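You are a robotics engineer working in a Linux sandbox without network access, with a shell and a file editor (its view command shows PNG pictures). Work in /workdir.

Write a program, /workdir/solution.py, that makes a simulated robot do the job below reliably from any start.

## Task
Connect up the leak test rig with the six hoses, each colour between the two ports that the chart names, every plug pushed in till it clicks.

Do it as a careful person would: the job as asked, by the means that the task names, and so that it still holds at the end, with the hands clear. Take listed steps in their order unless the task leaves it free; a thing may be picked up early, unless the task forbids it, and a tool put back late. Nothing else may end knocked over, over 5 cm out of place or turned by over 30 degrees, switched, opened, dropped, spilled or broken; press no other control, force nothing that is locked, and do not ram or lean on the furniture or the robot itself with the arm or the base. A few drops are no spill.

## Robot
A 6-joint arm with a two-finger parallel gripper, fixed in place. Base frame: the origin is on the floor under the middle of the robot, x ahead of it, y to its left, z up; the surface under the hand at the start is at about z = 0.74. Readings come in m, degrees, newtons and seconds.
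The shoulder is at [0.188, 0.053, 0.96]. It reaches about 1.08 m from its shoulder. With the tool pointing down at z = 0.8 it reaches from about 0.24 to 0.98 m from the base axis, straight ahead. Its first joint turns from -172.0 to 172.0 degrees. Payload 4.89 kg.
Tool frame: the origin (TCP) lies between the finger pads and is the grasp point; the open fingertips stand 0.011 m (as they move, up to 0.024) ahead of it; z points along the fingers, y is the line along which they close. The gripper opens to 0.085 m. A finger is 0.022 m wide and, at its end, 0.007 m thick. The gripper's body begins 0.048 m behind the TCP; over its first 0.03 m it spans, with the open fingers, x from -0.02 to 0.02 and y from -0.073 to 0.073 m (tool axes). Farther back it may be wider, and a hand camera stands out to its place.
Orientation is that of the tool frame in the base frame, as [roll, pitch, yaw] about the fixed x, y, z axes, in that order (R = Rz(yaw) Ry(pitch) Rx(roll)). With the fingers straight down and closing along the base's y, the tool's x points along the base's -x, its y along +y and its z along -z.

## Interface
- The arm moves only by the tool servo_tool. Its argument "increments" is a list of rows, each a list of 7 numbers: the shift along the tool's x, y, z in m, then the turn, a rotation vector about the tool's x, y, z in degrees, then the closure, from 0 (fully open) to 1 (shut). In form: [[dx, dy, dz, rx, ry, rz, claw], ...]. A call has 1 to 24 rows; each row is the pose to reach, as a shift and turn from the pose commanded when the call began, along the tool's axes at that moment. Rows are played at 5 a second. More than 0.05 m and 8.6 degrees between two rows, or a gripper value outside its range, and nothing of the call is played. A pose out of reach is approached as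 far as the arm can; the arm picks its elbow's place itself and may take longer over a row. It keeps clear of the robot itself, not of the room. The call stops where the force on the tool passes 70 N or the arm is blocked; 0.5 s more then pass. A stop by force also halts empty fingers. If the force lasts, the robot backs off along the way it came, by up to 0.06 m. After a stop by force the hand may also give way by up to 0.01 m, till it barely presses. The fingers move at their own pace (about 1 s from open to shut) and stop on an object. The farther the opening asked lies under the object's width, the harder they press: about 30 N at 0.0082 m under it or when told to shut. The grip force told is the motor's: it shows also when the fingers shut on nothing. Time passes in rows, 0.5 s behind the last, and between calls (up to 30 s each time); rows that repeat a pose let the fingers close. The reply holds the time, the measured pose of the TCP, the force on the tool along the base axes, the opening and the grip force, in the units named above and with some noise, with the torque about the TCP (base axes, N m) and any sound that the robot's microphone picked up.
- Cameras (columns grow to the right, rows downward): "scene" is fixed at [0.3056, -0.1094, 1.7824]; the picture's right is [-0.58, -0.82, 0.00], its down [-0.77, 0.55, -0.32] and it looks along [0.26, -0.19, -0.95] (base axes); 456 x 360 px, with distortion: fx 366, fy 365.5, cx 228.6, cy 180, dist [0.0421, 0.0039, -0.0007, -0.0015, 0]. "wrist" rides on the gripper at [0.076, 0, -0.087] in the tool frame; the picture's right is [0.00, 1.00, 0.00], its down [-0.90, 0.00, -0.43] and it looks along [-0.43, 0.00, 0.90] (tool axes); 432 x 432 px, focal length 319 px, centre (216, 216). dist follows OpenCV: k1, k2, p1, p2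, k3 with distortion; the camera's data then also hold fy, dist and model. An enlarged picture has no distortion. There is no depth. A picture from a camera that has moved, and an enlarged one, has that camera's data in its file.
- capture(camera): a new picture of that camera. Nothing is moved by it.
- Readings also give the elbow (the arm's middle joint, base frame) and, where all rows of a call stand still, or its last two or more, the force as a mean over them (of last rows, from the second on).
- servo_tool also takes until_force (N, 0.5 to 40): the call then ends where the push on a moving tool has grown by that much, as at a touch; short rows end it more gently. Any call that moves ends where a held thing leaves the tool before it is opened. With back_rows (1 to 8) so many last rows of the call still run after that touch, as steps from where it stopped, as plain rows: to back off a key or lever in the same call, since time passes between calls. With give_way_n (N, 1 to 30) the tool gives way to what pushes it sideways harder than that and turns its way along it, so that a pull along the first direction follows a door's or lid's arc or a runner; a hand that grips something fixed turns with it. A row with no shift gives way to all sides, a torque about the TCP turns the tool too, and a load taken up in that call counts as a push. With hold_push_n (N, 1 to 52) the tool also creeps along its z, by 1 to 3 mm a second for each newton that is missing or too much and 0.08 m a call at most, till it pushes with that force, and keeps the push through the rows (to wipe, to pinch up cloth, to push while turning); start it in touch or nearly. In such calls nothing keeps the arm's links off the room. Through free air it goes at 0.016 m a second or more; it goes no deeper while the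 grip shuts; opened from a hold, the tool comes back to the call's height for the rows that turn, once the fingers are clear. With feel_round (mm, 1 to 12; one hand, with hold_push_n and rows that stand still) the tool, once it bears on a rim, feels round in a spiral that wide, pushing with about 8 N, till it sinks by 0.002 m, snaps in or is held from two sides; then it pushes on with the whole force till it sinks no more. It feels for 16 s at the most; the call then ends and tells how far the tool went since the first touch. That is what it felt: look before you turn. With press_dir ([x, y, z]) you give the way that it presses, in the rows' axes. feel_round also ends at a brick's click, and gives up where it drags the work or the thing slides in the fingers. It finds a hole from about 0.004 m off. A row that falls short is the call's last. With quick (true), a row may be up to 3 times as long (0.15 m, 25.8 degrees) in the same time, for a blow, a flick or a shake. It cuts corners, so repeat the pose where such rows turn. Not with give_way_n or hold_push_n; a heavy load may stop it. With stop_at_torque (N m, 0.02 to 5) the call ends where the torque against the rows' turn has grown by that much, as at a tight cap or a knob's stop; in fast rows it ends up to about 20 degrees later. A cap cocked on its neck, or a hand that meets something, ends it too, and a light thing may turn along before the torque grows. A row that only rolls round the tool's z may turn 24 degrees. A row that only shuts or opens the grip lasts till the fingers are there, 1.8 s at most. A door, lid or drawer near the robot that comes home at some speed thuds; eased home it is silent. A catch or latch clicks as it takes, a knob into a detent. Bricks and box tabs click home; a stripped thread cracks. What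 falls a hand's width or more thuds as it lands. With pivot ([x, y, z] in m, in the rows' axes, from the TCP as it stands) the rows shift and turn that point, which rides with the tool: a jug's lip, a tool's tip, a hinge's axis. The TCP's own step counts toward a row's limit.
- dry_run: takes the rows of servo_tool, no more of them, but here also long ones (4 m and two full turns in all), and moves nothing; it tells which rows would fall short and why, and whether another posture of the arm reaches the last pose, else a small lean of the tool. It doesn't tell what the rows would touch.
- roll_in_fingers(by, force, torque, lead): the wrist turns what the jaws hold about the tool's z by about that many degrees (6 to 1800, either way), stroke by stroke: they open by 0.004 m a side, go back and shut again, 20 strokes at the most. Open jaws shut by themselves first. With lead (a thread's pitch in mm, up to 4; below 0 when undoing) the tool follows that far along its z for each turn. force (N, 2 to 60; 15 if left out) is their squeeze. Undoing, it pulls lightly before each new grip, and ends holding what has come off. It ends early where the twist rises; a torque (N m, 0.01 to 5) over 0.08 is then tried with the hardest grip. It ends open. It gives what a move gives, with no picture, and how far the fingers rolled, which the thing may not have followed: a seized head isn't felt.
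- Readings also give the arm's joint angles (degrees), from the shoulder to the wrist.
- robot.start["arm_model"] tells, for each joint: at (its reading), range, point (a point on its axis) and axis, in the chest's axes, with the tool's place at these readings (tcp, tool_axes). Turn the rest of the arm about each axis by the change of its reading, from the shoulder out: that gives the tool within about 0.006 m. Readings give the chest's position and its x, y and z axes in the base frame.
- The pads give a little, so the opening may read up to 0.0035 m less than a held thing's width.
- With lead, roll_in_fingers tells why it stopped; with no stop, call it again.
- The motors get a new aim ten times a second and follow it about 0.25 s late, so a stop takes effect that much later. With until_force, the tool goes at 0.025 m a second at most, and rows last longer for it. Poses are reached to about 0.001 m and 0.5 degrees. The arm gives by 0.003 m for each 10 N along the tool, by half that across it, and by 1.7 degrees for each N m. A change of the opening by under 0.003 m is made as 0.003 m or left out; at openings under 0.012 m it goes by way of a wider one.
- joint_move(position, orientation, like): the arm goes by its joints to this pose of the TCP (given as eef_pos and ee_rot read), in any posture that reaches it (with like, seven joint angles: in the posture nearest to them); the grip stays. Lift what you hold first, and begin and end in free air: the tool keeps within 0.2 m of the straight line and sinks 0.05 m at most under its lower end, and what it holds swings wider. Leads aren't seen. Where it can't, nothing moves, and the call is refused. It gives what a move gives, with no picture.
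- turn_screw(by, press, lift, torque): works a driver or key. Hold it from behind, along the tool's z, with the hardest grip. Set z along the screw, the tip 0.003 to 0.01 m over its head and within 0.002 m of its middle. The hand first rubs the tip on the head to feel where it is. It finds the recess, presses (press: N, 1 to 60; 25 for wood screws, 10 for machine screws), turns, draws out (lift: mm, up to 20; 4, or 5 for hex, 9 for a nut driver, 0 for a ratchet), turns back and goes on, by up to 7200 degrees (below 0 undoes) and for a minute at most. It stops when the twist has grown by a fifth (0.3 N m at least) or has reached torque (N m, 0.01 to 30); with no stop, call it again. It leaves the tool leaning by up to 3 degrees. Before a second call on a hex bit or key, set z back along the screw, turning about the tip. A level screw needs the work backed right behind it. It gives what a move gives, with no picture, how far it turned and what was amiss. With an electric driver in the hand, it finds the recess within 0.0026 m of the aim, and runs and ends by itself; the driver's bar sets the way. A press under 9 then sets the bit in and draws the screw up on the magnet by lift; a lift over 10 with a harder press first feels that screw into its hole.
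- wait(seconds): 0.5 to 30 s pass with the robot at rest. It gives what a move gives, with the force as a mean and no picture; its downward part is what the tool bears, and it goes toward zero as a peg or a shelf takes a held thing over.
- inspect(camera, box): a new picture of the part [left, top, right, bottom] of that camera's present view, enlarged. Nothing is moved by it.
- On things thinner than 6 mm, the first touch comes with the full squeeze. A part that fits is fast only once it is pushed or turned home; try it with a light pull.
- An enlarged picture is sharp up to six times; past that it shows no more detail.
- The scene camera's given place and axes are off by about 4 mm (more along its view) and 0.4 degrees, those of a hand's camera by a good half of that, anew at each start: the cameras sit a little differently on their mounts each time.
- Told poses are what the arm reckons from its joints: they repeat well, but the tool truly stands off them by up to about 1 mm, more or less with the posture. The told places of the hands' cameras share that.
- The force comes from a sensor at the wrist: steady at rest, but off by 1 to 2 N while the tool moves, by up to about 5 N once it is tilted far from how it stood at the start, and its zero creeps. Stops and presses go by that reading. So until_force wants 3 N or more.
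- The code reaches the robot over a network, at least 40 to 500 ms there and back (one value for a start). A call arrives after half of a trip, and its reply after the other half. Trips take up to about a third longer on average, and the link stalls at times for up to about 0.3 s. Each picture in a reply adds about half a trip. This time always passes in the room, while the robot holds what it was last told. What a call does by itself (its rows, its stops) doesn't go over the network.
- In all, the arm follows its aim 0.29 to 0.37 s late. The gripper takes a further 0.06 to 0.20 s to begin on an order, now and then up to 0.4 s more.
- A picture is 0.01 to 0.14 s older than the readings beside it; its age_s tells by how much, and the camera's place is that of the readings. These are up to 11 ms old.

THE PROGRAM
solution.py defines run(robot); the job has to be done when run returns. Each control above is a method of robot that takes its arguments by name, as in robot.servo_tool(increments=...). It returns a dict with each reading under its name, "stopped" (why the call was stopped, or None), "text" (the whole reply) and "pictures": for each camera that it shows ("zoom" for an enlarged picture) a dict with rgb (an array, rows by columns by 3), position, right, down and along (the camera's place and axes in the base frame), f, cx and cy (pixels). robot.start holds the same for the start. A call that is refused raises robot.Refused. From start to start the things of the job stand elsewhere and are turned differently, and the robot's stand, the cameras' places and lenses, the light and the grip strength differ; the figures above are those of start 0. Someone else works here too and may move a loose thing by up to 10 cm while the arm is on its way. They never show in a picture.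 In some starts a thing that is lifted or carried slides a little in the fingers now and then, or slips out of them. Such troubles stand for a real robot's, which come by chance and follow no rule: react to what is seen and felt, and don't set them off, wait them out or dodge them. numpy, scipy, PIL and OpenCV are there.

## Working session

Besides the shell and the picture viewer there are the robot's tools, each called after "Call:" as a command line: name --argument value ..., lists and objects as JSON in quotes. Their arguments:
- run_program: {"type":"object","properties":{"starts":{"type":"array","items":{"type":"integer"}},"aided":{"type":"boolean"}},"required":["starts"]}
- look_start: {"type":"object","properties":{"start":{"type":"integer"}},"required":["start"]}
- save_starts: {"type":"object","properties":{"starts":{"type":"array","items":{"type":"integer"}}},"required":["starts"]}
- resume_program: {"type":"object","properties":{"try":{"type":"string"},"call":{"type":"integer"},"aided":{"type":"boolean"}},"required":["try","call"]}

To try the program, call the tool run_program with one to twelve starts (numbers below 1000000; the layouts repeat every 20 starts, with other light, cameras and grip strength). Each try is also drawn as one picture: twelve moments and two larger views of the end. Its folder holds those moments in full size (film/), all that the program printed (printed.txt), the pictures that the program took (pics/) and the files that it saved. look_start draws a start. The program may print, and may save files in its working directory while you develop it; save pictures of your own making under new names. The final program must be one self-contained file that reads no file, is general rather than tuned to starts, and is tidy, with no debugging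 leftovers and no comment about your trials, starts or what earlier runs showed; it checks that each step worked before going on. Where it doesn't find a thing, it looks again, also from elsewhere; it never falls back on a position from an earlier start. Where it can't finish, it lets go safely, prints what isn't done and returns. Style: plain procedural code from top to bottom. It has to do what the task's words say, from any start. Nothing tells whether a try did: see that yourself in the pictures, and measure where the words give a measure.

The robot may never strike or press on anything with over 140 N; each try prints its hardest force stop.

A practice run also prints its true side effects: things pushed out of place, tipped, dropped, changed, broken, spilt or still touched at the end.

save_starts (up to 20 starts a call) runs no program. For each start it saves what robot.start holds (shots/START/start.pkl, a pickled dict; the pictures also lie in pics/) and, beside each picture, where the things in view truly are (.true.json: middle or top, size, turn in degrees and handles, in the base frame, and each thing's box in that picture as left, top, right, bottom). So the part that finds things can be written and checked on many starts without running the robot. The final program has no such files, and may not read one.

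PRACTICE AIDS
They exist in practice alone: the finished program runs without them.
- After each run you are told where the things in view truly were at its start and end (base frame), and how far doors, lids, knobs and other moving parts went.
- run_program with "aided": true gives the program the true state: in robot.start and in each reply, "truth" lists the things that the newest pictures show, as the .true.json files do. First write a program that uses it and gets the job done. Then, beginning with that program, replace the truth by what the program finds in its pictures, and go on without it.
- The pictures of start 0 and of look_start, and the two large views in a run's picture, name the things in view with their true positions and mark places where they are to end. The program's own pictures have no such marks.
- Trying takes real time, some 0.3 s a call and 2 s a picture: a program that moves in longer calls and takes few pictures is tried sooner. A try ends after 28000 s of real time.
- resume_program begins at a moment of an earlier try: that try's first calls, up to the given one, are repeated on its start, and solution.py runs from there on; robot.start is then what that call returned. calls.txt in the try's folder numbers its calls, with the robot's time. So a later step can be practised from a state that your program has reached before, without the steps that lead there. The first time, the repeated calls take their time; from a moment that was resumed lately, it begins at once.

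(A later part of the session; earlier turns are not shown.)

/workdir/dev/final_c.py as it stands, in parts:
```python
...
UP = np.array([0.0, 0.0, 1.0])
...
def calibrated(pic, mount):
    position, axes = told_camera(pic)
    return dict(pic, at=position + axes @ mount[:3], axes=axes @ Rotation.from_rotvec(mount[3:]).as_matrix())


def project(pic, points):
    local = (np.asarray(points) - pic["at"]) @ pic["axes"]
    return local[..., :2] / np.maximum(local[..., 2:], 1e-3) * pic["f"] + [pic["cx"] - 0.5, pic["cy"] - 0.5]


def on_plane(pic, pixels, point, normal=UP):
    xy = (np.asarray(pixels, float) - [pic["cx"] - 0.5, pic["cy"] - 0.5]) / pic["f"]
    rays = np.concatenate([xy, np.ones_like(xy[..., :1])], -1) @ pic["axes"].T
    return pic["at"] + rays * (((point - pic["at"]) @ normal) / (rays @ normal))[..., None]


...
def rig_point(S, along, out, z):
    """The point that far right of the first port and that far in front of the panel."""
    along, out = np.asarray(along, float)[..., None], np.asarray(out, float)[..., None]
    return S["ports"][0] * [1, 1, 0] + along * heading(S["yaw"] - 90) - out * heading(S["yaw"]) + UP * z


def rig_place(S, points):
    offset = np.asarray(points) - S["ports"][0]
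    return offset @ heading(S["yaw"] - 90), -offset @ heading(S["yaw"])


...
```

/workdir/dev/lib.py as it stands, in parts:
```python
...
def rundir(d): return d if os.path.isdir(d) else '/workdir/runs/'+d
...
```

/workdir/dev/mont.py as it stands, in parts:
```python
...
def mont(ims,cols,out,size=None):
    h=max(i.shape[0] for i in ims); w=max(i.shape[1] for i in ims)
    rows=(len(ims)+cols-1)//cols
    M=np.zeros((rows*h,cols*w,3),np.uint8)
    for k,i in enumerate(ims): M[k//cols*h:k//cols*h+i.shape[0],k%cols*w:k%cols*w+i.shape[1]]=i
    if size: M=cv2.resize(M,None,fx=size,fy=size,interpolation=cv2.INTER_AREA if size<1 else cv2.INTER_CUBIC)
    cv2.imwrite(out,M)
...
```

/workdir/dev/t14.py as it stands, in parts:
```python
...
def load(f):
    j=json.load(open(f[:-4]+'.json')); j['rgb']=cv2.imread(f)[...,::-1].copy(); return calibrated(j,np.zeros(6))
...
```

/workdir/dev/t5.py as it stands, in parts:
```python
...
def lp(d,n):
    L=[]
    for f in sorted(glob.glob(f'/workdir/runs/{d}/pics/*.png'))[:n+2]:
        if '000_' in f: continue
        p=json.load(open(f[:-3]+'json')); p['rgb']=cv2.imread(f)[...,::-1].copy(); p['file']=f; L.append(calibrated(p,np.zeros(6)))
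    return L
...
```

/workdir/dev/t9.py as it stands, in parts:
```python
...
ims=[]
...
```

View /workdir/pics/a.png

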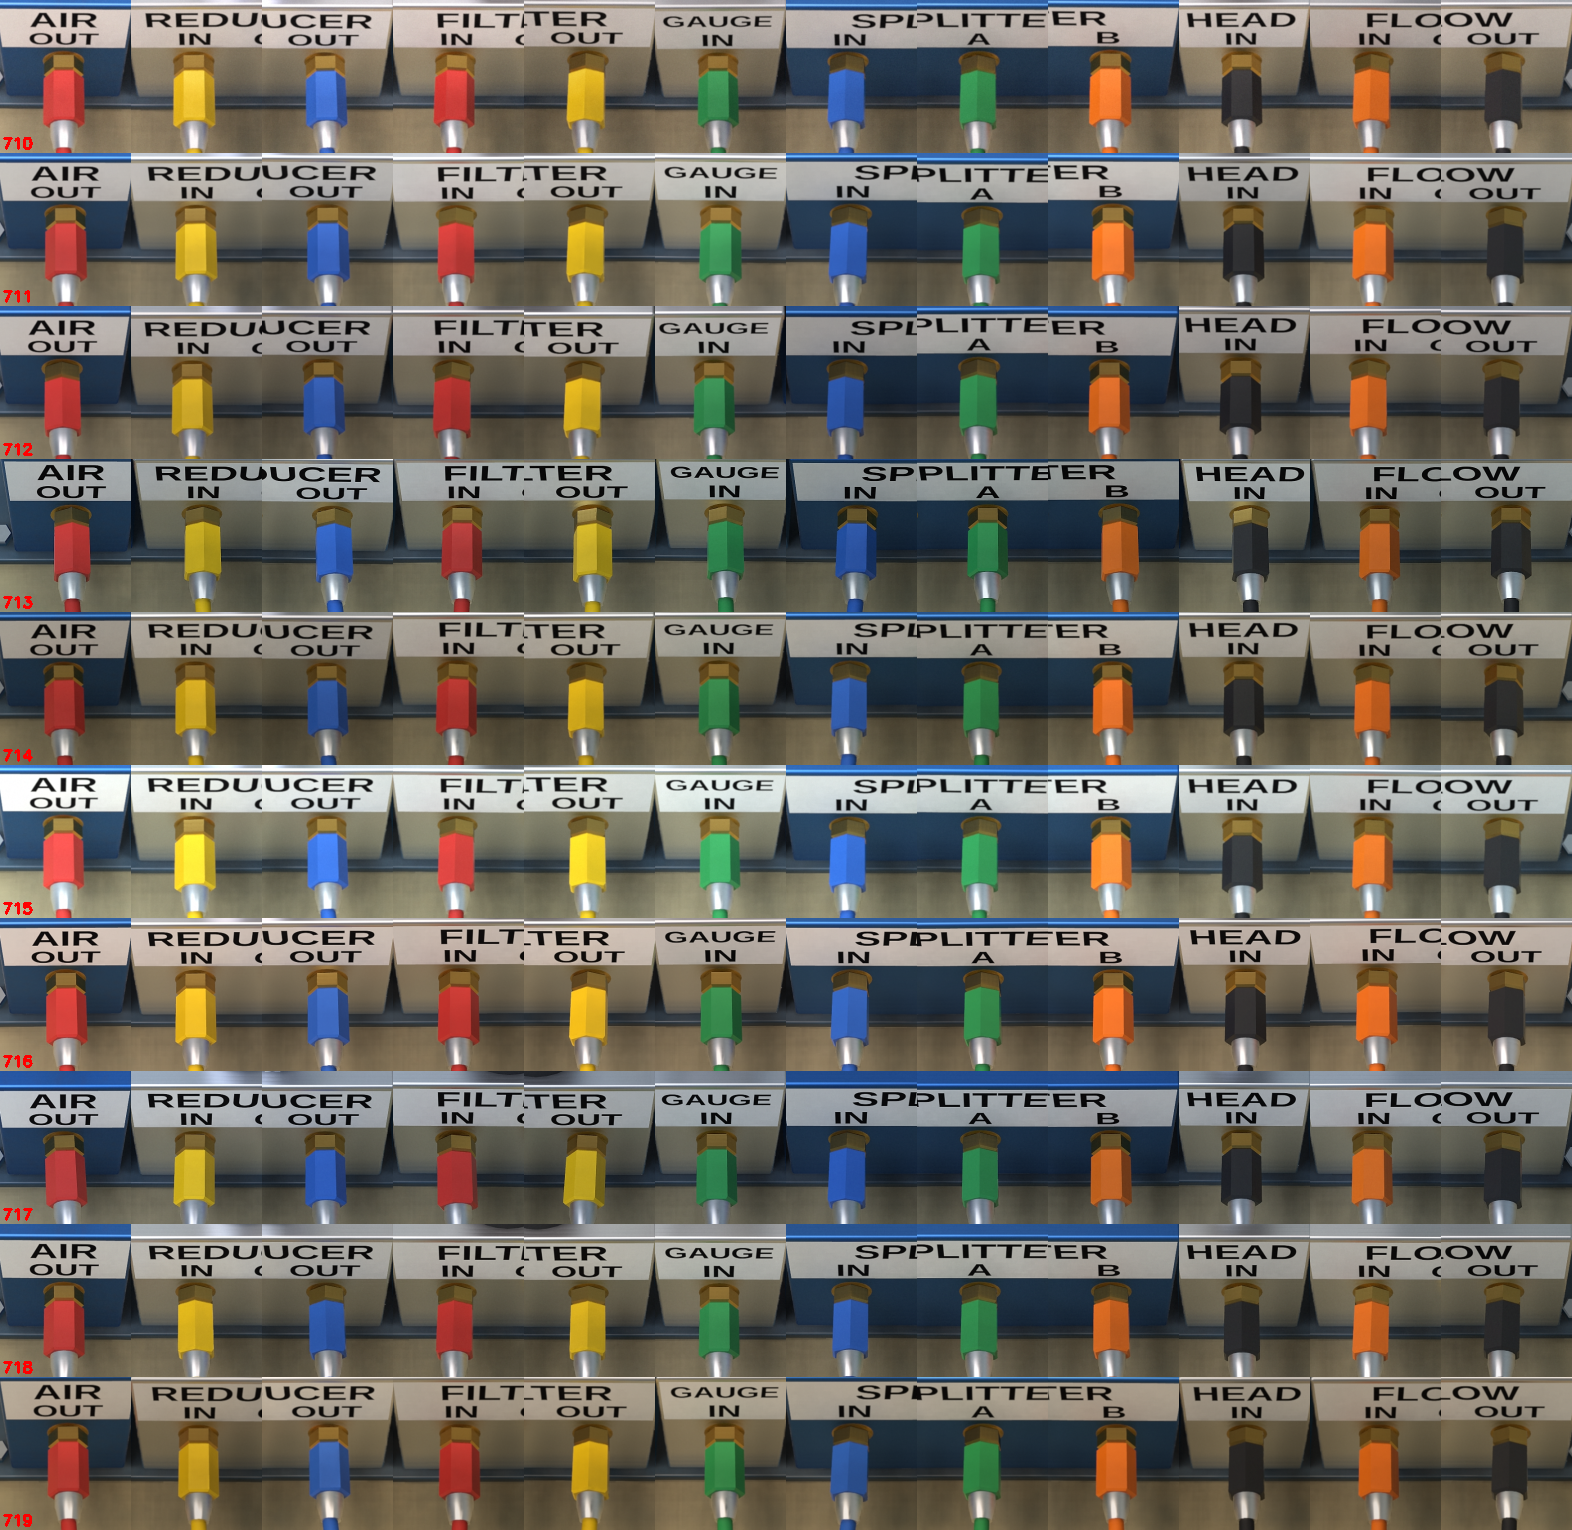

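Call:
run_program --starts '[720,721,722,723,724,725,726,727,728,729]'

```text
start 720: the program ran to its end; ended at 1728 s after 955 calls; force stops 0; side effects: none; picture: runs/051_start720/film.png
truly, at the start (base frame, m): red hose middle [0.57, -0.072, 0.744]; red hose plug middle [0.662, -0.011, 0.747], turned -73.0 degrees; red hose plug middle [0.681, -0.072, 0.747], turned -73.0 degrees; yellow hose middle [0.568, -0.357, 0.744]; yellow hose plug middle [0.653, -0.286, 0.747], turned -67.0 degrees; yellow hose plug middle [0.678, -0.344, 0.747], turned -67.0 degrees; blue hose middle [0.549, 0.024, 0.744]; blue hose plug middle [0.624, 0.105, 0.747], turned -60.0 degrees; blue hose plug middle [0.656, 0.05, 0.747], turned -60.0 degrees; green hose middle [0.504, -0.162, 0.744]; green hose plug middle [0.613, -0.176, 0.747], turned -114.0 degrees; green hose plug middle [0.587, -0.234, 0.747], turned -114.0 degrees; orange hose middle [0.51, -0.62, 0.744]; orange hose plug middle [0.587, -0.541, 0.747], turned -61.0 degrees; orange hose plug middle [0.617, -0.597, 0.747], turned -61.0 degrees; black hose middle [0.58, -0.486, 0.744]
truly, at the end (base frame, m): red hose middle [0.608, -0.056, 0.766]; red hose plug middle [0.707, 0.019, 0.78], turned -89.0 degrees; red hose plug middle [0.707, -0.134, 0.78], turned -91.0 degrees; yellow hose middle [0.606, -0.104, 0.766]; yellow hose plug middle [0.707, -0.039, 0.78], turned -90.0 degrees; yellow hose plug middle [0.707, -0.172, 0.78], turned -91.0 degrees; blue hose middle [0.615, -0.182, 0.769]; blue hose plug middle [0.707, -0.077, 0.78], turned -88.0 degrees; blue hose plug middle [0.707, -0.288, 0.78], turned -92.0 degrees; green hose middle [0.604, -0.278, 0.767]; green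 hose plug middle [0.708, -0.231, 0.78], turned -90.0 degrees; green hose plug middle [0.708, -0.327, 0.78], turned -90.0 degrees; orange hose middle [0.605, -0.422, 0.766]; orange hose plug middle [0.708, -0.365, 0.78], turned -90.0 degrees; orange hose plug middle [0.708, -0.481, 0.78], turned -90.0 degrees; black hose middle [0.604, -0.469, 0.768]
All six hoses are connected as the chart says.

start 721: the program ran to its end; ended at 1882 s after 1017 calls; force stops 0; side effects: none; picture: runs/051_start721/film.png
truly, at the start (base frame, m): red hose middle [0.291, 0.677, 0.744]; red hose plug middle [0.389, 0.728, 0.747], turned -79.0 degrees; red hose plug middle [0.4, 0.665, 0.747], turned -79.0 degrees; yellow hose middle [0.422, 0.537, 0.744]; yellow hose plug middle [0.505, 0.605, 0.747], turned -70.0 degrees; yellow hose plug middle [0.535, 0.548, 0.747], turned -68.0 degrees; blue hose middle [0.148, 0.707, 0.744]; blue hose plug middle [0.219, 0.791, 0.747], turned -57.0 degrees; blue hose plug middle [0.254, 0.737, 0.747], turned -57.0 degrees; green hose middle [0.334, 0.554, 0.746]; green hose plug middle [0.43, 0.606, 0.747], turned -77.0 degrees; green hose plug middle [0.441, 0.553, 0.748], turned -74.0 degrees; orange hose middle [0.52, 0.277, 0.744]; orange hose plug middle [0.557, 0.381, 0.747], turned -37.0 degrees; orange hose plug middle [0.608, 0.342, 0.747], turned -37.0 degrees; black hose middle [0.571, 0.374, 0.75]
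truly, at the end (base frame, m): red hose middle [0.33, 0.671, 0.768]; red hose plug middle [0.346, 0.796, 0.78], turned -45.0 degrees; red hose plug middle [0.454, 0.688, 0.78], turned -45.0 degrees; yellow hose middle [0.363, 0.636, 0.765]; yellow hose plug middle [0.386, 0.755, 0.78], turned -45.0 degrees; yellow hose plug middle [0.481, 0.661, 0.78], turned -45.0 degrees; blue hose middle [0.424, 0.588, 0.768]; blue hose plug middle [0.414, 0.728, 0.78], turned -44.0 degrees; blue hose plug middle [0.563, 0.579, 0.78], turned -46.0 degrees; green hose middle [0.483, 0.513, 0.765]; green hose plug middle [0.522, 0.62, 0.78], turned -45.0 degrees; green hose plug middle [0.59, 0.552, 0.78], turned -45.0 degrees; orange hose middle [0.586, 0.41, 0.769]; orange hose plug middle [0.617, 0.525, 0.78], turned -44.0 degrees; orange hose plug middle [0.699, 0.443, 0.78], turned -45.0 degrees; black hose middle [0.619, 0.377, 0.77]
All six hoses are connected as the chart says.

start 722: the program ran to its end; ended at 1898 s after 968 calls; force stops 0; side effects: none; picture: runs/051_start722/film.png
truly, at the start (base frame, m): red hose middle [0.558, 0.071, 0.744]; red hose plug middle [0.669, 0.079, 0.747], turned -103.0 degrees; red hose plug middle [0.654, 0.017, 0.747], turned -103.0 degrees; yellow hose middle [0.519, -0.193, 0.744]; yellow hose plug middle [0.622, -0.22, 0.747], turned -120.0 degrees; yellow hose plug middle [0.608, -0.251, 0.747], turned -106.0 degrees; blue hose middle [0.563, 0.227, 0.744]; blue hose plug middle [0.667, 0.191, 0.747], turned -126.0 degrees; blue hose plug middle [0.63, 0.139, 0.747], turned -126.0 degrees; green hose middle [0.571, -0.102, 0.744]; green hose plug middle [0.677, -0.074, 0.747], turned -91.0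 degrees; green hose plug middle [0.674, -0.124, 0.747], turned -85.0 degrees; orange hose middle [0.662, -0.485, 0.744]; orange hose plug middle [0.769, -0.493, 0.747], turned -111.0 degrees; orange hose plug middle [0.757, -0.536, 0.747], turned -103.0 degrees; black hose middle [0.579, -0.274, 0.746]
truly, at the end (base frame, m): red hose middle [0.608, 0.043, 0.765]; red hose plug middle [0.707, 0.119, 0.78], turned -90.0 degrees; red hose plug middle [0.707, -0.035, 0.78], turned -90.0 degrees; yellow hose middle [0.606, -0.004, 0.766]; yellow hose plug middle [0.707, 0.061, 0.78], turned -90.0 degrees; yellow hose plug middle [0.707, -0.072, 0.78], turned -91.0 degrees; blue hose middle [0.616, -0.082, 0.769]; blue hose plug middle [0.707, 0.023, 0.78], turned -89.0 degrees; blue hose plug middle [0.708, -0.188, 0.78], turned -91.0 degrees; green hose middle [0.604, -0.178, 0.768]; green hose plug middle [0.708, -0.131, 0.78], turned -90.0 degrees; green hose plug middle [0.707, -0.226, 0.78], turned -91.0 degrees; orange hose middle [0.605, -0.321, 0.765]; orange hose plug middle [0.708, -0.265, 0.78], turned -90.0 degrees; orange hose plug middle [0.708, -0.381, 0.78], turned -90.0 degrees; black hose middle [0.604, -0.368, 0.771]
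All six hoses are connected as the chart says.

start 723: the program ran to its end; ended at 2282 s after 1142 calls; force stops 0; side effects: none; picture: runs/051_start723/film.png
truly, at the start (base frame, m): red hose middle [0.586, -0.345, 0.75]; red hose plug middle [0.68, -0.384, 0.748], turned 80.0 degrees; red hose plug middle [0.668, -0.406, 0.748], turned 41.0 degrees; yellow hose middle [0.423, -0.434, 0.744]; yellow hose plug middle [0.516, -0.493, 0.747], turned -139.0 degrees; yellow hose plug middle [0.468, -0.535, 0.747], turned -139.0 degrees; blue hose middle [0.692, -0.23, 0.744]; blue hose plug middle [0.8, -0.261, 0.747], turned -122.0 degrees; blue hose plug middle [0.762, -0.312, 0.747], turned -121.0 degrees; green hose middle [0.577, -0.366, 0.744]; green hose plug middle [0.656, -0.443, 0.747], turned -152.0 degrees; green hose plug middle [0.6, -0.474, 0.747], turned -151.0 degrees; orange hose middle [0.235, -0.605, 0.744]; orange hose plug middle [0.336, -0.65, 0.747], turned -131.0 degrees; orange hose plug middle [0.294, -0.698, 0.747], turned -131.0 degrees; black hose middle [0.349, -0.533, 0.744]
truly, at the end (base frame, m): red hose middle [0.67, -0.33, 0.769]; red hose plug middle [0.796, -0.346, 0.78], turned -134.0 degrees; red hose plug middle [0.688, -0.454, 0.78], turned -135.0 degrees; yellow hose middle [0.636, -0.363, 0.766]; yellow hose plug middle [0.755, -0.387, 0.78], turned -134.0 degrees; yellow hose plug middle [0.661, -0.481, 0.78], turned -135.0 degrees; blue hose middle [0.588, -0.424, 0.768]; blue hose plug middle [0.728, -0.414, 0.78], turned -134.0 degrees; blue hose plug middle [0.579, -0.563, 0.78], turned -136.0 degrees; green hose middle [0.512, -0.484, 0.766]; green hose plug middle [0.62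, -0.522, 0.78], turned -135.0 degrees; green hose plug middle [0.552, -0.59, 0.78], turned -135.0 degrees; orange hose middle [0.411, -0.586, 0.767]; orange hose plug middle [0.525, -0.617, 0.78], turned -134.0 degrees; orange hose plug middle [0.443, -0.699, 0.78], turned -135.0 degrees; black hose middle [0.376, -0.621, 0.764]
All six hoses are connected as the chart says.

start 724: the program ran to its end; ended at 1903 s after 1023 calls; force stops 0; side effects: none; picture: runs/051_start724/film.png
truly, at the start (base frame, m): red hose middle [0.508, 0.451, 0.744]; red hose plug middle [0.534, 0.559, 0.747], turned -30.0 degrees; red hose plug middle [0.589, 0.527, 0.747], turned -30.0 degrees; yellow hose middle [0.687, 0.251, 0.744]; yellow hose plug middle [0.74, 0.348, 0.747], turned -46.0 degrees; yellow hose plug middle [0.785, 0.302, 0.747], turned -46.0 degrees; blue hose middle [0.48, 0.613, 0.744]; blue hose plug middle [0.526, 0.713, 0.747], turned -41.0 degrees; blue hose plug middle [0.574, 0.671, 0.747], turned -41.0 degrees; green hose middle [0.624, 0.332, 0.744]; green hose plug middle [0.68, 0.427, 0.747], turned -48.0 degrees; green hose plug middle [0.723, 0.38, 0.747], turned -48.0 degrees; orange hose middle [0.733, 0.042, 0.745]; orange hose plug middle [0.758, 0.149, 0.748], turned -30.0 degrees; orange hose plug middle [0.814, 0.117, 0.747], turned -30.0 degrees; black hose middle [0.771, 0.171, 0.744]
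truly, at the end (base frame, m): red hose middle [0.541, 0.46, 0.765]; red hose plug middle [0.558, 0.584, 0.78], turned -45.0 degrees; red hose plug middle [0.666, 0.476, 0.78], turned -46.0 degrees; yellow hose middle [0.573, 0.425, 0.765]; yellow hose plug middle [0.599, 0.543, 0.779], turned -44.0 degrees; yellow hose plug middle [0.693, 0.449, 0.78], turned -46.0 degrees; blue hose middle [0.635, 0.377, 0.769]; blue hose plug middle [0.626, 0.516, 0.78], turned -44.0 degrees; blue hose plug middle [0.775, 0.367, 0.78], turned -46.0 degrees; green hose middle [0.694, 0.301, 0.768]; green hose plug middle [0.734, 0.408, 0.78], turned -45.0 degrees; green hose plug middle [0.802, 0.34, 0.78], turned -45.0 degrees; orange hose middle [0.797, 0.201, 0.764]; orange hose plug middle [0.829, 0.313, 0.78], turned -45.0 degrees; orange hose plug middle [0.911, 0.231, 0.78], turned -45.0 degrees; black hose middle [0.83, 0.165, 0.766]
A hose slipped out of the fingers.
A hose slipped out of the fingers.
All six hoses are connected as the chart says.

start 725: the program ran to its end; ended at 2156 s after 964 calls; force stops 0; side effects: none; picture: runs/051_start725/film.png
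truly, at the start (base frame, m): red hose middle [0.496, 0.065, 0.744]; red hose plug middle [0.599, 0.108, 0.747], turned -85.0 degrees; red hose plug middle [0.604, 0.043, 0.747], turned -85.0 degrees; yellow hose middle [0.556, -0.19, 0.744]; yellow hose plug middle [0.647, -0.13, 0.747], turned -73.0 degrees; yellow hose plug middle [0.666, -0.191, 0.747], turned -73.0 degrees; blue hose middle [0.601, 0.281, 0.744]; blue hose plug middle [0.711, 0.279, 0.747], turned -108.0 degrees; blue hose plug middle [0.691, 0.218, 0.747], turned -108.0 degrees; green hose middle [0.577, 0.05, 0.746]; green hose plug middle [0.682, 0.034, 0.747], turned -116.0 degrees; green hose plug middle [0.668, -0.008, 0.747], turned -106.0 degrees; orange hose middle [0.611, -0.469, 0.744]; orange hose plug middle [0.682, -0.385, 0.747], turned -57.0 degrees; orange hose plug middle [0.717, -0.439, 0.747], turned -57.0 degrees; black hose middle [0.526, -0.323, 0.744]
truly, at the end (base frame, m): red hose middle [0.608, 0.092, 0.765]; red hose plug middle [0.707, 0.169, 0.78], turned -89.0 degrees; red hose plug middle [0.707, 0.016, 0.78], turned -91.0 degrees; yellow hose middle [0.606, 0.046, 0.767]; yellow hose plug middle [0.707, 0.111, 0.78], turned -89.0 degrees; yellow hose plug middle [0.707, -0.022, 0.78], turned -91.0 degrees; blue hose middle [0.615, -0.031, 0.769]; blue hose plug middle [0.707, 0.073, 0.78], turned -89.0 degrees; blue hose plug middle [0.707, -0.138, 0.78], turned -91.0 degrees; green hose middle [0.604, -0.128, 0.769]; green hose plug middle [0.708, -0.081, 0.78], turned -90.0 degrees; green hose plug middle [0.707, -0.176, 0.78], turned -91.0 degrees; orange hose middle [0.605, -0.271, 0.767]; orange hose plug middle [0.708, -0.215, 0.78], turned -90.0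 degrees; orange hose plug middle [0.708, -0.331, 0.78], turned -91.0 degrees; black hose middle [0.604, -0.319, 0.768]
A hose slipped out of the fingers.
All six hoses are connected as the chart says.

start 726: the program ran to its end; ended at 2214 s after 1064 calls; force stops 0; side effects: none; picture: runs/051_start726/film.png
truly, at the start (base frame, m): red hose middle [0.658, 0.0, 0.744]; red hose plug middle [0.763, 0.044, 0.747], turned -90.0 degrees; red hose plug middle [0.763, -0.02, 0.747], turned -90.0 degrees; yellow hose middle [0.664, -0.242, 0.744]; yellow hose plug middle [0.773, -0.222, 0.747], turned -97.0 degrees; yellow hose plug middle [0.765, -0.286, 0.747], turned -97.0 degrees; blue hose middle [0.548, 0.079, 0.744]; blue hose plug middle [0.655, 0.103, 0.747], turned -94.0 degrees; blue hose plug middle [0.651, 0.039, 0.747], turned -94.0 degrees; green hose middle [0.614, -0.12, 0.744]; green hose plug middle [0.716, -0.08, 0.747], turned -86.0 degrees; green hose plug middle [0.721, -0.143, 0.747], turned -85.0 degrees; orange hose middle [0.539, -0.408, 0.746]; orange hose plug middle [0.647, -0.383, 0.748], turned -93.0 degrees; orange hose plug middle [0.643, -0.446, 0.747], turned -94.0 degrees; black hose middle [0.646, -0.37, 0.748]
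truly, at the end (base frame, m): red hose middle [0.709, -0.013, 0.765]; red hose plug middle [0.807, 0.069, 0.78], turned -90.0 degrees; red hose plug middle [0.807, -0.085, 0.78], turned -90.0 degrees; yellow hose middle [0.706, -0.054, 0.765]; yellow hose plug middle [0.807, 0.011, 0.78], turned -89.0 degrees; yellow hose plug middle [0.807, -0.123, 0.78], turned -91.0 degrees; blue hose middle [0.716, -0.133, 0.768]; blue hose plug middle [0.807, -0.028, 0.78], turned -88.0 degrees; blue hose plug middle [0.807, -0.239, 0.78], turned -91.0 degrees; green hose middle [0.704, -0.228, 0.768]; green hose plug middle [0.807, -0.181, 0.78], turned -90.0 degrees; green hose plug middle [0.807, -0.277, 0.78], turned -91.0 degrees; orange hose middle [0.705, -0.372, 0.764]; orange hose plug middle [0.807, -0.315, 0.78], turned -90.0 degrees; orange hose plug middle [0.807, -0.431, 0.78], turned -90.0 degrees; black hose middle [0.707, -0.434, 0.766]
A hose slipped out of the fingers.
A hose slipped out of the fingers.
All six hoses are connected as the chart says.

start 727: the program ran to its end; ended at 1783 s after 994 calls; force stops 0; side effects: none; picture: runs/051_start727/film.png
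truly, at the start (base frame, m): red hose middle [0.723, 0.031, 0.744]; red hose plug middle [0.832, 0.045, 0.747], turned -99.0 degrees; red hose plug middle [0.822, -0.018, 0.747], turned -99.0 degrees; yellow hose middle [0.704, -0.231, 0.744]; yellow hose plug middle [0.794, -0.168, 0.747], turned -72.0 degrees; blue hose middle [0.634, 0.15, 0.744]; blue hose plug middle [0.735, 0.194, 0.747], turned -83.0 degrees; blue hose plug middle [0.743, 0.13, 0.747], turned -83.0 degrees; green hose middle [0.658, -0.098, 0.744]; green hose plug middle [0.753, -0.044, 0.747], turned -77.0 degrees; green hose plug middle [0.767, -0.106, 0.747], turned -77.0 degrees; orange hose middle [0.762, -0.553, 0.744]; orange hose plug middle [0.834, -0.47, 0.747], turned -58.0 degrees; orange hose plug middle [0.868, -0.524, 0.747], turned -58.0 degrees; black hose middle [0.629, -0.356, 0.744]; black hose plug middle [0.723, -0.299, 0.747], turned -76.0 degrees
truly, at the end (base frame, m): red hose middle [0.758, 0.043, 0.765]; red hose plug middle [0.857, 0.119, 0.78], turned -90.0 degrees; red hose plug middle [0.857, -0.035, 0.78], turned -91.0 degrees; yellow hose middle [0.756, -0.005, 0.766]; yellow hose plug middle [0.857, 0.061, 0.78], turned -90.0 degrees; yellow hose plug middle [0.857, -0.073, 0.78], turned -90.0 degrees; blue hose middle [0.766, -0.082, 0.769]; blue hose plug middle [0.857, 0.023, 0.78], turned -89.0 degrees; blue hose plug middle [0.857, -0.189, 0.78], turned -91.0 degrees; green hose middle [0.754, -0.178, 0.767]; green hose plug middle [0.857, -0.131, 0.78], turned -90.0 degrees; green hose plug middle [0.857, -0.227, 0.78], turned -90.0 degrees; orange hose middle [0.755, -0.322, 0.767]; orange hose plug middle [0.857, -0.265, 0.78], turned -90.0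 degrees; orange hose plug middle [0.857, -0.381, 0.78], turned -91.0 degrees; black hose middle [0.754, -0.369, 0.767]
All six hoses are connected as the chart says.

start 728: the program ran to its end; ended at 4458 s after 2591 calls; force stops 0; side effects: none; picture: runs/051_start728/film.png
truly, at the start (base frame, m): red hose middle [0.592, 0.126, 0.746]; red hose plug middle [0.683, 0.183, 0.747], turned -74.0 degrees; red hose plug middle [0.699, 0.143, 0.747], turned -66.0 degrees; yellow hose middle [0.618, -0.064, 0.744]; yellow hose plug middle [0.722, -0.029, 0.747], turned -88.0 degrees; yellow hose plug middle [0.724, -0.093, 0.747], turned -88.0 degrees; blue hose middle [0.511, 0.21, 0.744]; blue hose plug middle [0.609, 0.255, 0.747], turned -82.0 degrees; blue hose plug middle [0.618, 0.21, 0.747], turned -73.0 degrees; green hose middle [0.608, 0.081, 0.746]; green hose plug middle [0.708, 0.044, 0.748], turned -126.0 degrees; green hose plug middle [0.687, 0.01, 0.747], turned -116.0 degrees; orange hose middle [0.508, -0.206, 0.745]; orange hose plug middle [0.615, -0.175, 0.747], turned -90.0 degrees; orange hose plug middle [0.613, -0.241, 0.748], turned -91.0 degrees; black hose middle [0.623, -0.221, 0.744]
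truly, at the end (base frame, m): red hose middle [0.634, 0.246, 0.759]; red hose plug middle [0.692, 0.138, 0.748], turned 45.0 degrees; red hose plug middle [0.757, 0.269, 0.78], turned 90.0 degrees; yellow hose middle [0.656, 0.145, 0.765]; yellow hose plug middle [0.757, 0.211, 0.78], turned -89.0 degrees; yellow hose plug middle [0.757, 0.077, 0.78], turned -90.0 degrees; blue hose middle [0.665, 0.068, 0.769]; blue hose plug middle [0.757, 0.173, 0.779], turned -87.0 degrees; blue hose plug middle [0.757, -0.038, 0.78], turned -91.0 degrees; green hose middle [0.654, -0.027, 0.766]; green hose plug middle [0.757, 0.019, 0.78], turned -90.0 degrees; green hose plug middle [0.757, -0.077, 0.78], turned -91.0 degrees; orange hose middle [0.614, -0.119, 0.755]; orange hose plug middle [0.757, -0.114, 0.78], turned -91.0 degrees; orange hose plug middle [0.579, -0.253, 0.747], turned -177.0 degrees; black hose middle [0.654, -0.219, 0.766]
A hose slipped out of the fingers.
Not done: hoses not fully connected: orange, red.

start 729: the program ran to its end; ended at 2239 s after 1132 calls; force stops 0; side effects: none; picture: runs/051_start729/film.png
truly, at the start (base frame, m): red hose middle [0.644, -0.28, 0.744]; red hose plug middle [0.727, -0.353, 0.747], turned -148.0 degrees; red hose plug middle [0.673, -0.387, 0.747], turned -148.0 degrees; yellow hose middle [0.422, -0.465, 0.744]; yellow hose plug middle [0.519, -0.517, 0.747], turned -135.0 degrees; yellow hose plug middle [0.474, -0.563, 0.747], turned -135.0 degrees; blue hose middle [0.798, -0.193, 0.744]; blue hose plug middle [0.865, -0.28, 0.747], turned -159.0 degrees; blue hose plug middle [0.805, -0.303, 0.747], turned -159.0 degrees; green hose middle [0.495, -0.369, 0.744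]; green hose plug middle [0.596, -0.413, 0.747], turned -131.0 degrees; green hose plug middle [0.554, -0.461, 0.747], turned -131.0 degrees; orange hose middle [0.271, -0.64, 0.744]; orange hose plug middle [0.343, -0.715, 0.747], turned -152.0 degrees; orange hose plug middle [0.327, -0.728, 0.747], turned -132.0 degrees; black hose middle [0.391, -0.571, 0.744]
truly, at the end (base frame, m): red hose middle [0.67, -0.33, 0.768]; red hose plug middle [0.796, -0.346, 0.78], turned -134.0 degrees; red hose plug middle [0.688, -0.454, 0.78], turned -135.0 degrees; yellow hose middle [0.636, -0.363, 0.765]; yellow hose plug middle [0.755, -0.387, 0.78], turned -134.0 degrees; yellow hose plug middle [0.661, -0.481, 0.78], turned -136.0 degrees; blue hose middle [0.589, -0.423, 0.768]; blue hose plug middle [0.728, -0.414, 0.78], turned -134.0 degrees; blue hose plug middle [0.579, -0.562, 0.78], turned -138.0 degrees; green hose middle [0.511, -0.484, 0.767]; green hose plug middle [0.62, -0.522, 0.78], turned -134.0 degrees; green hose plug middle [0.552, -0.59, 0.78], turned -135.0 degrees; orange hose middle [0.411, -0.586, 0.767]; orange hose plug middle [0.525, -0.617, 0.78], turned -134.0 degrees; orange hose plug middle [0.443, -0.699, 0.78], turned -135.0 degrees; black hose middle [0.377, -0.62, 0.764]
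All six hoses are connected as the chart says.
```

View /workdir/runs/051_start728/film.png

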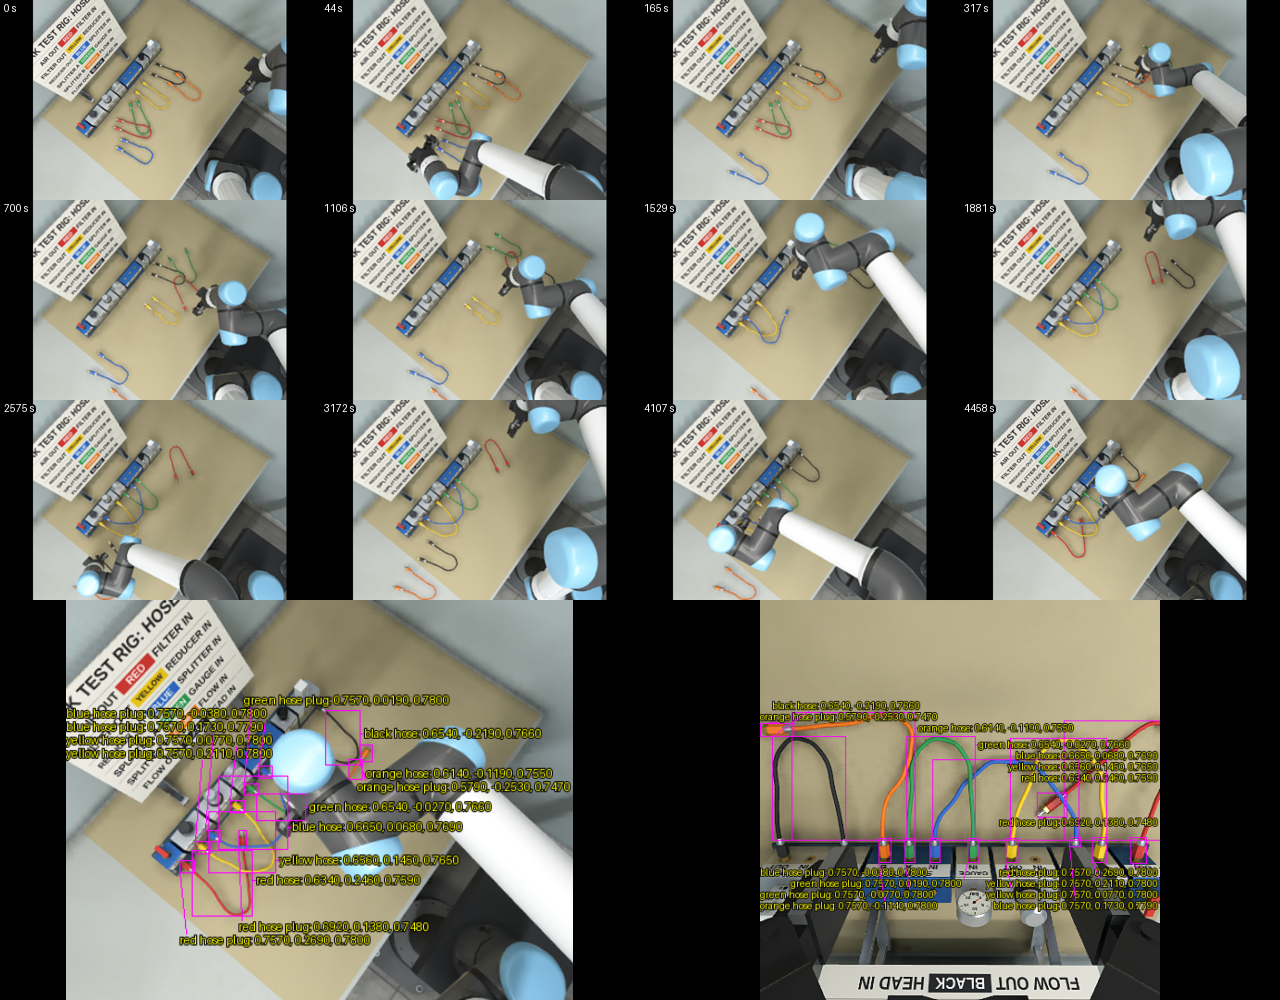

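```bash
cd /workdir/dev; cat mont.py; cat vis.py; ls ../runs/051_start728/pics/*_wrist.png | wc -l; cat src/d_see.py
```

```text
import sys,cv2,numpy as np
def mont(ims,cols,out,size=None):
    h=max(i.shape[0] for i in ims); w=max(i.shape[1] for i in ims)
    rows=(len(ims)+cols-1)//cols
    M=np.zeros((rows*h,cols*w,3),np.uint8)
    for k,i in enumerate(ims): M[k//cols*h:k//cols*h+i.shape[0],k%cols*w:k%cols*w+i.shape[1]]=i
    if size: M=cv2.resize(M,None,fx=size,fy=size,interpolation=cv2.INTER_AREA if size<1 else cv2.INTER_CUBIC)
    cv2.imwrite(out,M)
if __name__=='__main__':
    ims=[]
    for f in sys.argv[3:]:
        i=cv2.imread(f); cv2.putText(i,f.split('/')[-1][:-4],(3,14),0,0.5,(255,0,255),1); ims.append(i)
    mont(ims,int(sys.argv[2]),sys.argv[1])
import numpy as np,cv2
PAL=np.array([[220,30,30],[255,130,0],[240,230,0],[0,170,60],[30,60,255],[0,0,0],[150,100,20],[220,220,255],[128,128,110],[90,0,90]],np.uint8)
def outline(rgb,drawn,col=(255,0,255)):
    o=rgb.copy()
    e=cv2.morphologyEx(drawn,cv2.MORPH_GRADIENT,np.ones((2,2),np.uint8))>0
    o[e]=col; return o
def bright(rgb,S): return np.clip(rgb/S['white']*230,0,255).astype(np.uint8)
499


# ---------------------------------------------------------------- seeing plugs

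COLOURS = ["red", "orange", "yellow", "green", "blue", "black"]
HUES = {"red": (-25, 12), "orange": (12, 33), "yellow": (44, 66), "green": (95, 175), "blue": (205, 240),
        "brass": (33, 44)}
KINDS = COLOURS + ["brass", "steel", "table", "unseen"]
BLUE, BLACK, BRASS, STEEL, TABLE, UNSEEN = range(4, 10)

# The plug from its hose to its tip, about the middle of its body: (from, to, radius there, radius here).
HOSE = (-0.031, -0.0205, 0.003, 0.003)
FERRULE = (-0.0205, -0.0105, 0.0040, 0.0056)
BODY = (-0.0105, 0.0105, 0.008, 0.008)
NUT = (0.0105, 0.0165, 0.0078, 0.0078)
NIPPLE = (0.0165, 0.0305, 0.003, 0.003)
PARTS = [HOSE, FERRULE, BODY, NUT, NIPPLE]
SHOULDER, TIP = NIPPLE[:2]
LYING_Z = TABLE_Z + 0.007


def hue_kinds(rgb):
    """For white-balanced pixels: the kind that their hue tells, or TABLE where they are pale."""
    hue, strength, _ = np.moveaxis(cv2.cvtColor(rgb.astype(np.float32), cv2.COLOR_RGB2HSV), -1, 0)
    hue = np.where(hue > 300, hue - 360, hue)
    kinds = np.full(hue.shape, TABLE, np.uint8)
    for name, (low, high) in HUES.items():
        kinds[(hue >= low) & (hue < high) & (strength > (0.43 if 20 < high < 70 else 0.3))] = KINDS.index(name)
    return kinds


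def disc(radius):
    return cv2.getStructuringElement(cv2.MORPH_ELLIPSE, (2 * int(round(radius)) + 1,) * 2)


def pixel_kinds(S, pic):
    """What each pixel shows: one of the hose colours, brass, steel or the bare table."""
    rgb = cv2.GaussianBlur(pic["rgb"].astype(np.float32), (0, 0), 0.6) / S["white"].astype(np.float32) + 0.002
    kinds = hue_kinds(rgb)
    logs = np.log(rgb)
    shade, tint = logs.mean(2), logs[..., 2] - logs[..., 0]
    scale = pic["f"] / np.linalg.norm(on_plane(pic, np.divide(shade.shape, 2), UP * TABLE_Z) - pic["at"])
    pale = kinds == TABLE
    grey = pale & (tint > -0.12)
    grey &= ~cv2.morphologyEx((grey & (shade > np.median(shade) - 0.3)).astype(np.uint8), cv2.MORPH_OPEN,
                              np.ones((int(0.02 * scale) | 1,) * 2, np.uint8)).astype(bool)
    plain = pale & ~grey
    for _ in range(2):
        small = cv2.resize(np.dstack([shade * plain, plain]).astype(np.float32), None, fx=1 / 8, fy=1 / 8,
                           interpolation=cv2.INTER_AREA)
        small = cv2.GaussianBlur(small, (0, 0), 0.02 * scale / 8) + 1e-4 * small.mean((0, 1)) + 1e-9
        lighter = shade - cv2.resize(small[..., 0] / small[..., 1], shade.shape[::-1])
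        plain = pale & ~grey & (lighter > -0.3)
    kinds[grey] = STEEL
    dull = pale | (kinds == BLUE) & (tint < 0.45)
    kinds[dull & (lighter < -0.4) & (tint > -0.12 + 0.5 * (lighter + 0.5).clip(-0.6, 0))] = BLACK
    return kinds


def part_weights(colour):
    """For each part of a plug of this colour, how much each kind of pixel speaks for it."""
    own = KINDS.index(colour)
    weights = np.full((len(PARTS), len(KINDS)), -0.3, np.float32)
    hose, ferrule, body, nut, nipple = weights
    weights[:, TABLE], weights[:, own], weights[:, UNSEEN] = -1.0, -1.0, 0.0
    hose[own] = body[own] = ferrule[STEEL] = nut[BRASS] = nipple[STEEL] = 1.0
    hose[BRASS] = body[BRASS] = -0.7
    hose[STEEL] = body[STEEL] = -0.2 if own == BLACK else -1.0
    nipple[[BLACK, BLUE]] = 0.3
    ferrule[BLACK] = max(ferrule[BLACK], -0.3) + 0.6
    nut[[KINDS.index("orange"), KINDS.index("yellow")]] = 0.4
    nut[TABLE] = -0.6
    return weights


def plug_axis(plug):
    return heading(plug["yaw"]) * np.cos(np.radians(plug["pitch"])) + UP * np.sin(np.radians(plug["pitch"]))


def seated_plug(S, port, colour):
    return {"colour": colour, "at": S["ports"][port] - heading(S["yaw"]) * SHOULDER, "yaw": S["yaw"],
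            "pitch": 0.0, "roll": 0.0}


def plug_outlines(pic, plug):
    """(part, outline in sixteenths of a pixel) for the plug's parts, the farthest first."""
    axis, side = plug_axis(plug), heading(plug["yaw"] + 90)
    top, eye = np.cross(axis, side), (pic["at"] - plug["at"]) @ axis
    outlines = []
    for k in sorted(range(len(PARTS)), key=lambda k: -abs(eye - (PARTS[k][0] + PARTS[k][1]) / 2)):
        start, end, wide, narrow = PARTS[k]
        angles = np.radians(np.arange(0, 360, 60 if PARTS[k] in (BODY, NUT) else 20) + plug["roll"])
        rim = np.outer(np.cos(angles), side) + np.outer(np.sin(angles), top)
        pixels = project(pic, plug["at"] + np.vstack([axis * start + rim * wide, axis * end + rim * narrow]))
        outlines.append((k, cv2.convexHull((pixels.clip(-3000, 3000) * 16).astype(np.int32))))
    return outlines


def plug_picture(pic, plug):
    """Each pixel of the plug numbered by its part, from 1."""
    drawn = np.zeros(pic["rgb"].shape[:2], np.uint8)
    for k, outline in plug_outlines(pic, plug):
        cv2.fillConvexPoly(drawn, outline, k + 1, shift=4)
    return drawn


def plug_support(pic, evidence, plug):
    """The summed evidence under the drawn plug."""
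    drawn = plug_picture(pic, plug)
    x, y, w, h = cv2.boundingRect(drawn)
    v, u = np.nonzero(drawn[y:y + h, x:x + w])
    return float(evidence[v + y, u + x, drawn[v + y, u + x] - 1].sum())


def plug_area(pic, plug):
    return 0.8 * cv2.contourArea(cv2.convexHull(np.vstack([o for _, o in plug_outlines(pic, plug)]))) / 256 + 1


def weigh(pic, colour):
    return cv2.GaussianBlur(part_weights(colour).T[pic["kinds"]], (0, 0), 1.0)


def fit_plug(views, plug, shifts, angles, penalty=lambda plug: 0.0, steps=(4, 2, 1, 0.5, 0.25)):
    """Nudge a plug by the shifts (1 mm each) and in the named angles until it covers its pixels best."""
    nudges = [("at", 0.001 * way) for way in shifts] + [(name, 8.0 if name == "roll" else 2.0) for name in angles]
    areas = [plug_area(pic, plug) for pic, _ in views]

    def merit(trial):
        return np.mean([plug_support(*view, trial) / area for view, area in zip(views, areas)]) - penalty(trial)

    best = merit(plug)
    for step in steps:
        for _ in range(12):
            before = best
            for name, change in nudges:
                for sign in (step, -step):
                    trial = dict(plug, **{name: plug[name] + sign * change})
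                    score = merit(trial)
                    if score > best:
                        best, plug = score, trial
                        break
            if best < before + 1e-4:
                break
    scores = [plug_support(*view, plug) / plug_area(view[0], plug) for view in views]
    return dict(plug, score=np.mean(scores), least=min(scores))


def sort_pixels(S, pic):
    """The picture with its pixel kinds, in which the rig, the seated plugs and the fingers are blanked out."""
    kinds = pixel_kinds(S, pic)
    pixels = np.dstack(np.meshgrid(np.arange(kinds.shape[1]), np.arange(kinds.shape[0])))
    along, out = rig_place(S, on_plane(pic, pixels, UP * LYING_Z))
    crossing = rig_place(S, on_plane(pic, pixels, S["ports"][0], heading(S["yaw"])))[0]
    beside = [np.abs(x - S["length"] / 2) - S["length"] / 2 for x in (along, crossing)]
    kinds[(out < 0.008) & (beside[0] < 0.04) | (out < 0) & (beside[1] < 0.04) | (out < -0.16)] = UNSEEN
    for port, colour in S["seated"].items():
        kinds[cv2.dilate(plug_picture(pic, seated_plug(S, port, colour)), disc(2)) > 0] = UNSEEN
    p, R = pose(S)
    for side in (1, -1):
        inner = S["reply"]["opening"] / 2 - 0.003
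        corners = [(x, side * y, z) for x in (-0.014, 0.014)
                   for y, z in ((inner, 0.026), (inner + 0.013, 0.026), (inner, -0.05), (inner + 0.06, -0.04))]
        cv2.fillConvexPoly(kinds, cv2.convexHull(project(pic, p + np.array(corners) @ R.T).astype(np.int32)), UNSEEN)
    return dict(pic, kinds=kinds)


def kinds_at(pic, points):
    pixels = project(pic, points).astype(np.float32)
    flat = pixels.reshape(len(pixels), -1, 2)
    return cv2.remap(pic["kinds"], flat, None, cv2.INTER_NEAREST, borderValue=UNSEEN).reshape(pixels.shape[:-1])


def spot_plugs(S, pic, colour):
    """Plugs of one colour on or near the table, by matching a flat pattern and then the solid shape."""
    v, u = np.nonzero(cv2.erode((pic["kinds"] == KINDS.index(colour)).astype(np.uint8), disc(1)))
    if len(u) < 30:
        return []
    along, out = (np.arange(max(x.min(), -0.5) - 0.045, min(x.max(), 1.1) + 0.045, 0.0015)
                  for x in rig_place(S, on_plane(pic, np.column_stack([u, v]), UP * LYING_Z)))
    if not len(along) or not len(out):
        return []
    layers = part_weights(colour)[:, kinds_at(pic, rig_point(S, *np.meshgrid(along, out), LYING_Z + 0.003))]
    x, y = np.meshgrid(*[np.arange(-22, 23) * 0.0015] * 2)
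    turns, scores = np.arange(-180, 180, 15), []
    for turn in np.radians(turns):
        ahead, aside = -x * np.sin(turn) - y * np.cos(turn), x * np.cos(turn) - y * np.sin(turn)
        patterns = [((ahead >= a) & (ahead < b) & (np.abs(aside) < (r + q) / 2)).astype(np.float32)
                    for a, b, r, q in PARTS]
        scores.append(sum(cv2.filter2D(layer, -1, pattern, borderType=cv2.BORDER_CONSTANT)
                          for layer, pattern in zip(layers, patterns)) / np.sum(patterns))
    best, which = np.max(scores, 0), np.argmax(scores, 0)
    views, found = [(pic, weigh(pic, colour))], []
    for _ in range(4):
        row, col = np.unravel_index(best.argmax(), best.shape)
        if best[row, col] < 0.12:
            break
        cv2.circle(best, (int(col), int(row)), 8, -1.0, -1)
        plug = {"colour": colour, "at": rig_point(S, along[col], out[row], LYING_Z), "eye": pic["at"],
                "yaw": S["yaw"] + turns[which[row, col]], "pitch": 0.0, "roll": 0.0}
        found.append(fit_plug(views, plug, [heading(plug["yaw"]), heading(plug["yaw"] + 90)], ["yaw"], steps=(2, 1)))
    return found
```

```bash
cd /workdir/dev; cat > v4.py <<'E'
# top-down mosaics of the surveys of a final run
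from lib import *
import json,re
d=rundir(sys.argv[1]); S={'ports':np.array([[float(sys.argv[2]),float(sys.argv[3]),0.78]]),'yaw':float(sys.argv[4]),'length':0.538}
lo,hi=int(sys.argv[5]),int(sys.argv[6])
F=sorted(glob.glob(d+'/pics/*.png'),key=lambda f:int(os.path.basename(f).split('_')[0]))
groups=[];cur=[];after=[]
for f in F:
    if 'scene' in f: continue
    j=json.load(open(f[:-4]+'.json')); n=int(os.path.basename(f).split('_')[0])
    if n<80: continue
    if 'wrist' in f:
        if after: groups.append((cur,after)); cur=[];after=[]
        cur.append((f,j))
    elif cur: after.append((f,j))
groups.append((cur,after))
print(len(groups)); print(groups[0][0][0][1])
A,O=np.meshgrid(np.arange(-0.4,0.85,0.0025),np.arange(-0.1,0.45,0.0025))
P=rig_point(S,A,O,0.745); ims=[]
for g,(cur,after) in enumerate(groups):
    if not lo<=g<hi: continue
    best=np.full(A.shape,9.0); im=np.zeros(A.shape+(3,),np.uint8)
    for f,j in cur:
        rgb=cv2.imread(f); pic=calibrated(dict(j,rgb=rgb),np.zeros(6)); px=project(pic,P).astype(np.float32)
        w=cv2.remap(rgb,px,None,cv2.INTER_LINEAR); ok=(px.min(-1)>0)&(px.max(-1)<431)&(px[...,1]<330)
        dist=np.linalg.norm(P-pic['at'],axis=-1)+9*~ok; m=dist<best; im[m]=w[m]; best[m]=dist[m]
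    if after:
        f,j=after[0]; pic=calibrated(dict(j),np.zeros(6)); q=on_plane(pic,[216,216],UP*0.747) if False else None
        rgb=cv2.imread(f); q=on_plane(pic,np.array(rgb.shape[1::-1])/2,UP*0.747); a,o=rig_place(S,q)
        cv2.circle(im,(int((a+0.4)/0.0025),int((o+0.1)/0.0025)),12,(255,0,255),1)
    cv2.putText(im,'%d #%s w%d z%d'%(g,os.path.basename(cur[0][0]).split('_')[0],len(cur),len(after)),(3,212),0,0.5,(0,255,255),1); ims.append(im)
mont(ims,3,'/workdir/pics/a.png')
E
python3 v4.py 051_start728 0.77 0.269 0 0 21
```

```text
64
{'position': [0.5417, 0.3791, 1.1358], 'right': [-0.006, 1.0, -0.0008], 'down': [0.9017, 0.0058, 0.4323], 'along': [0.4323, 0.0019, -0.9017], 'f': 318.9, 'cx': 216.0, 'cy': 216.0, 'age_s': 0.024}
```

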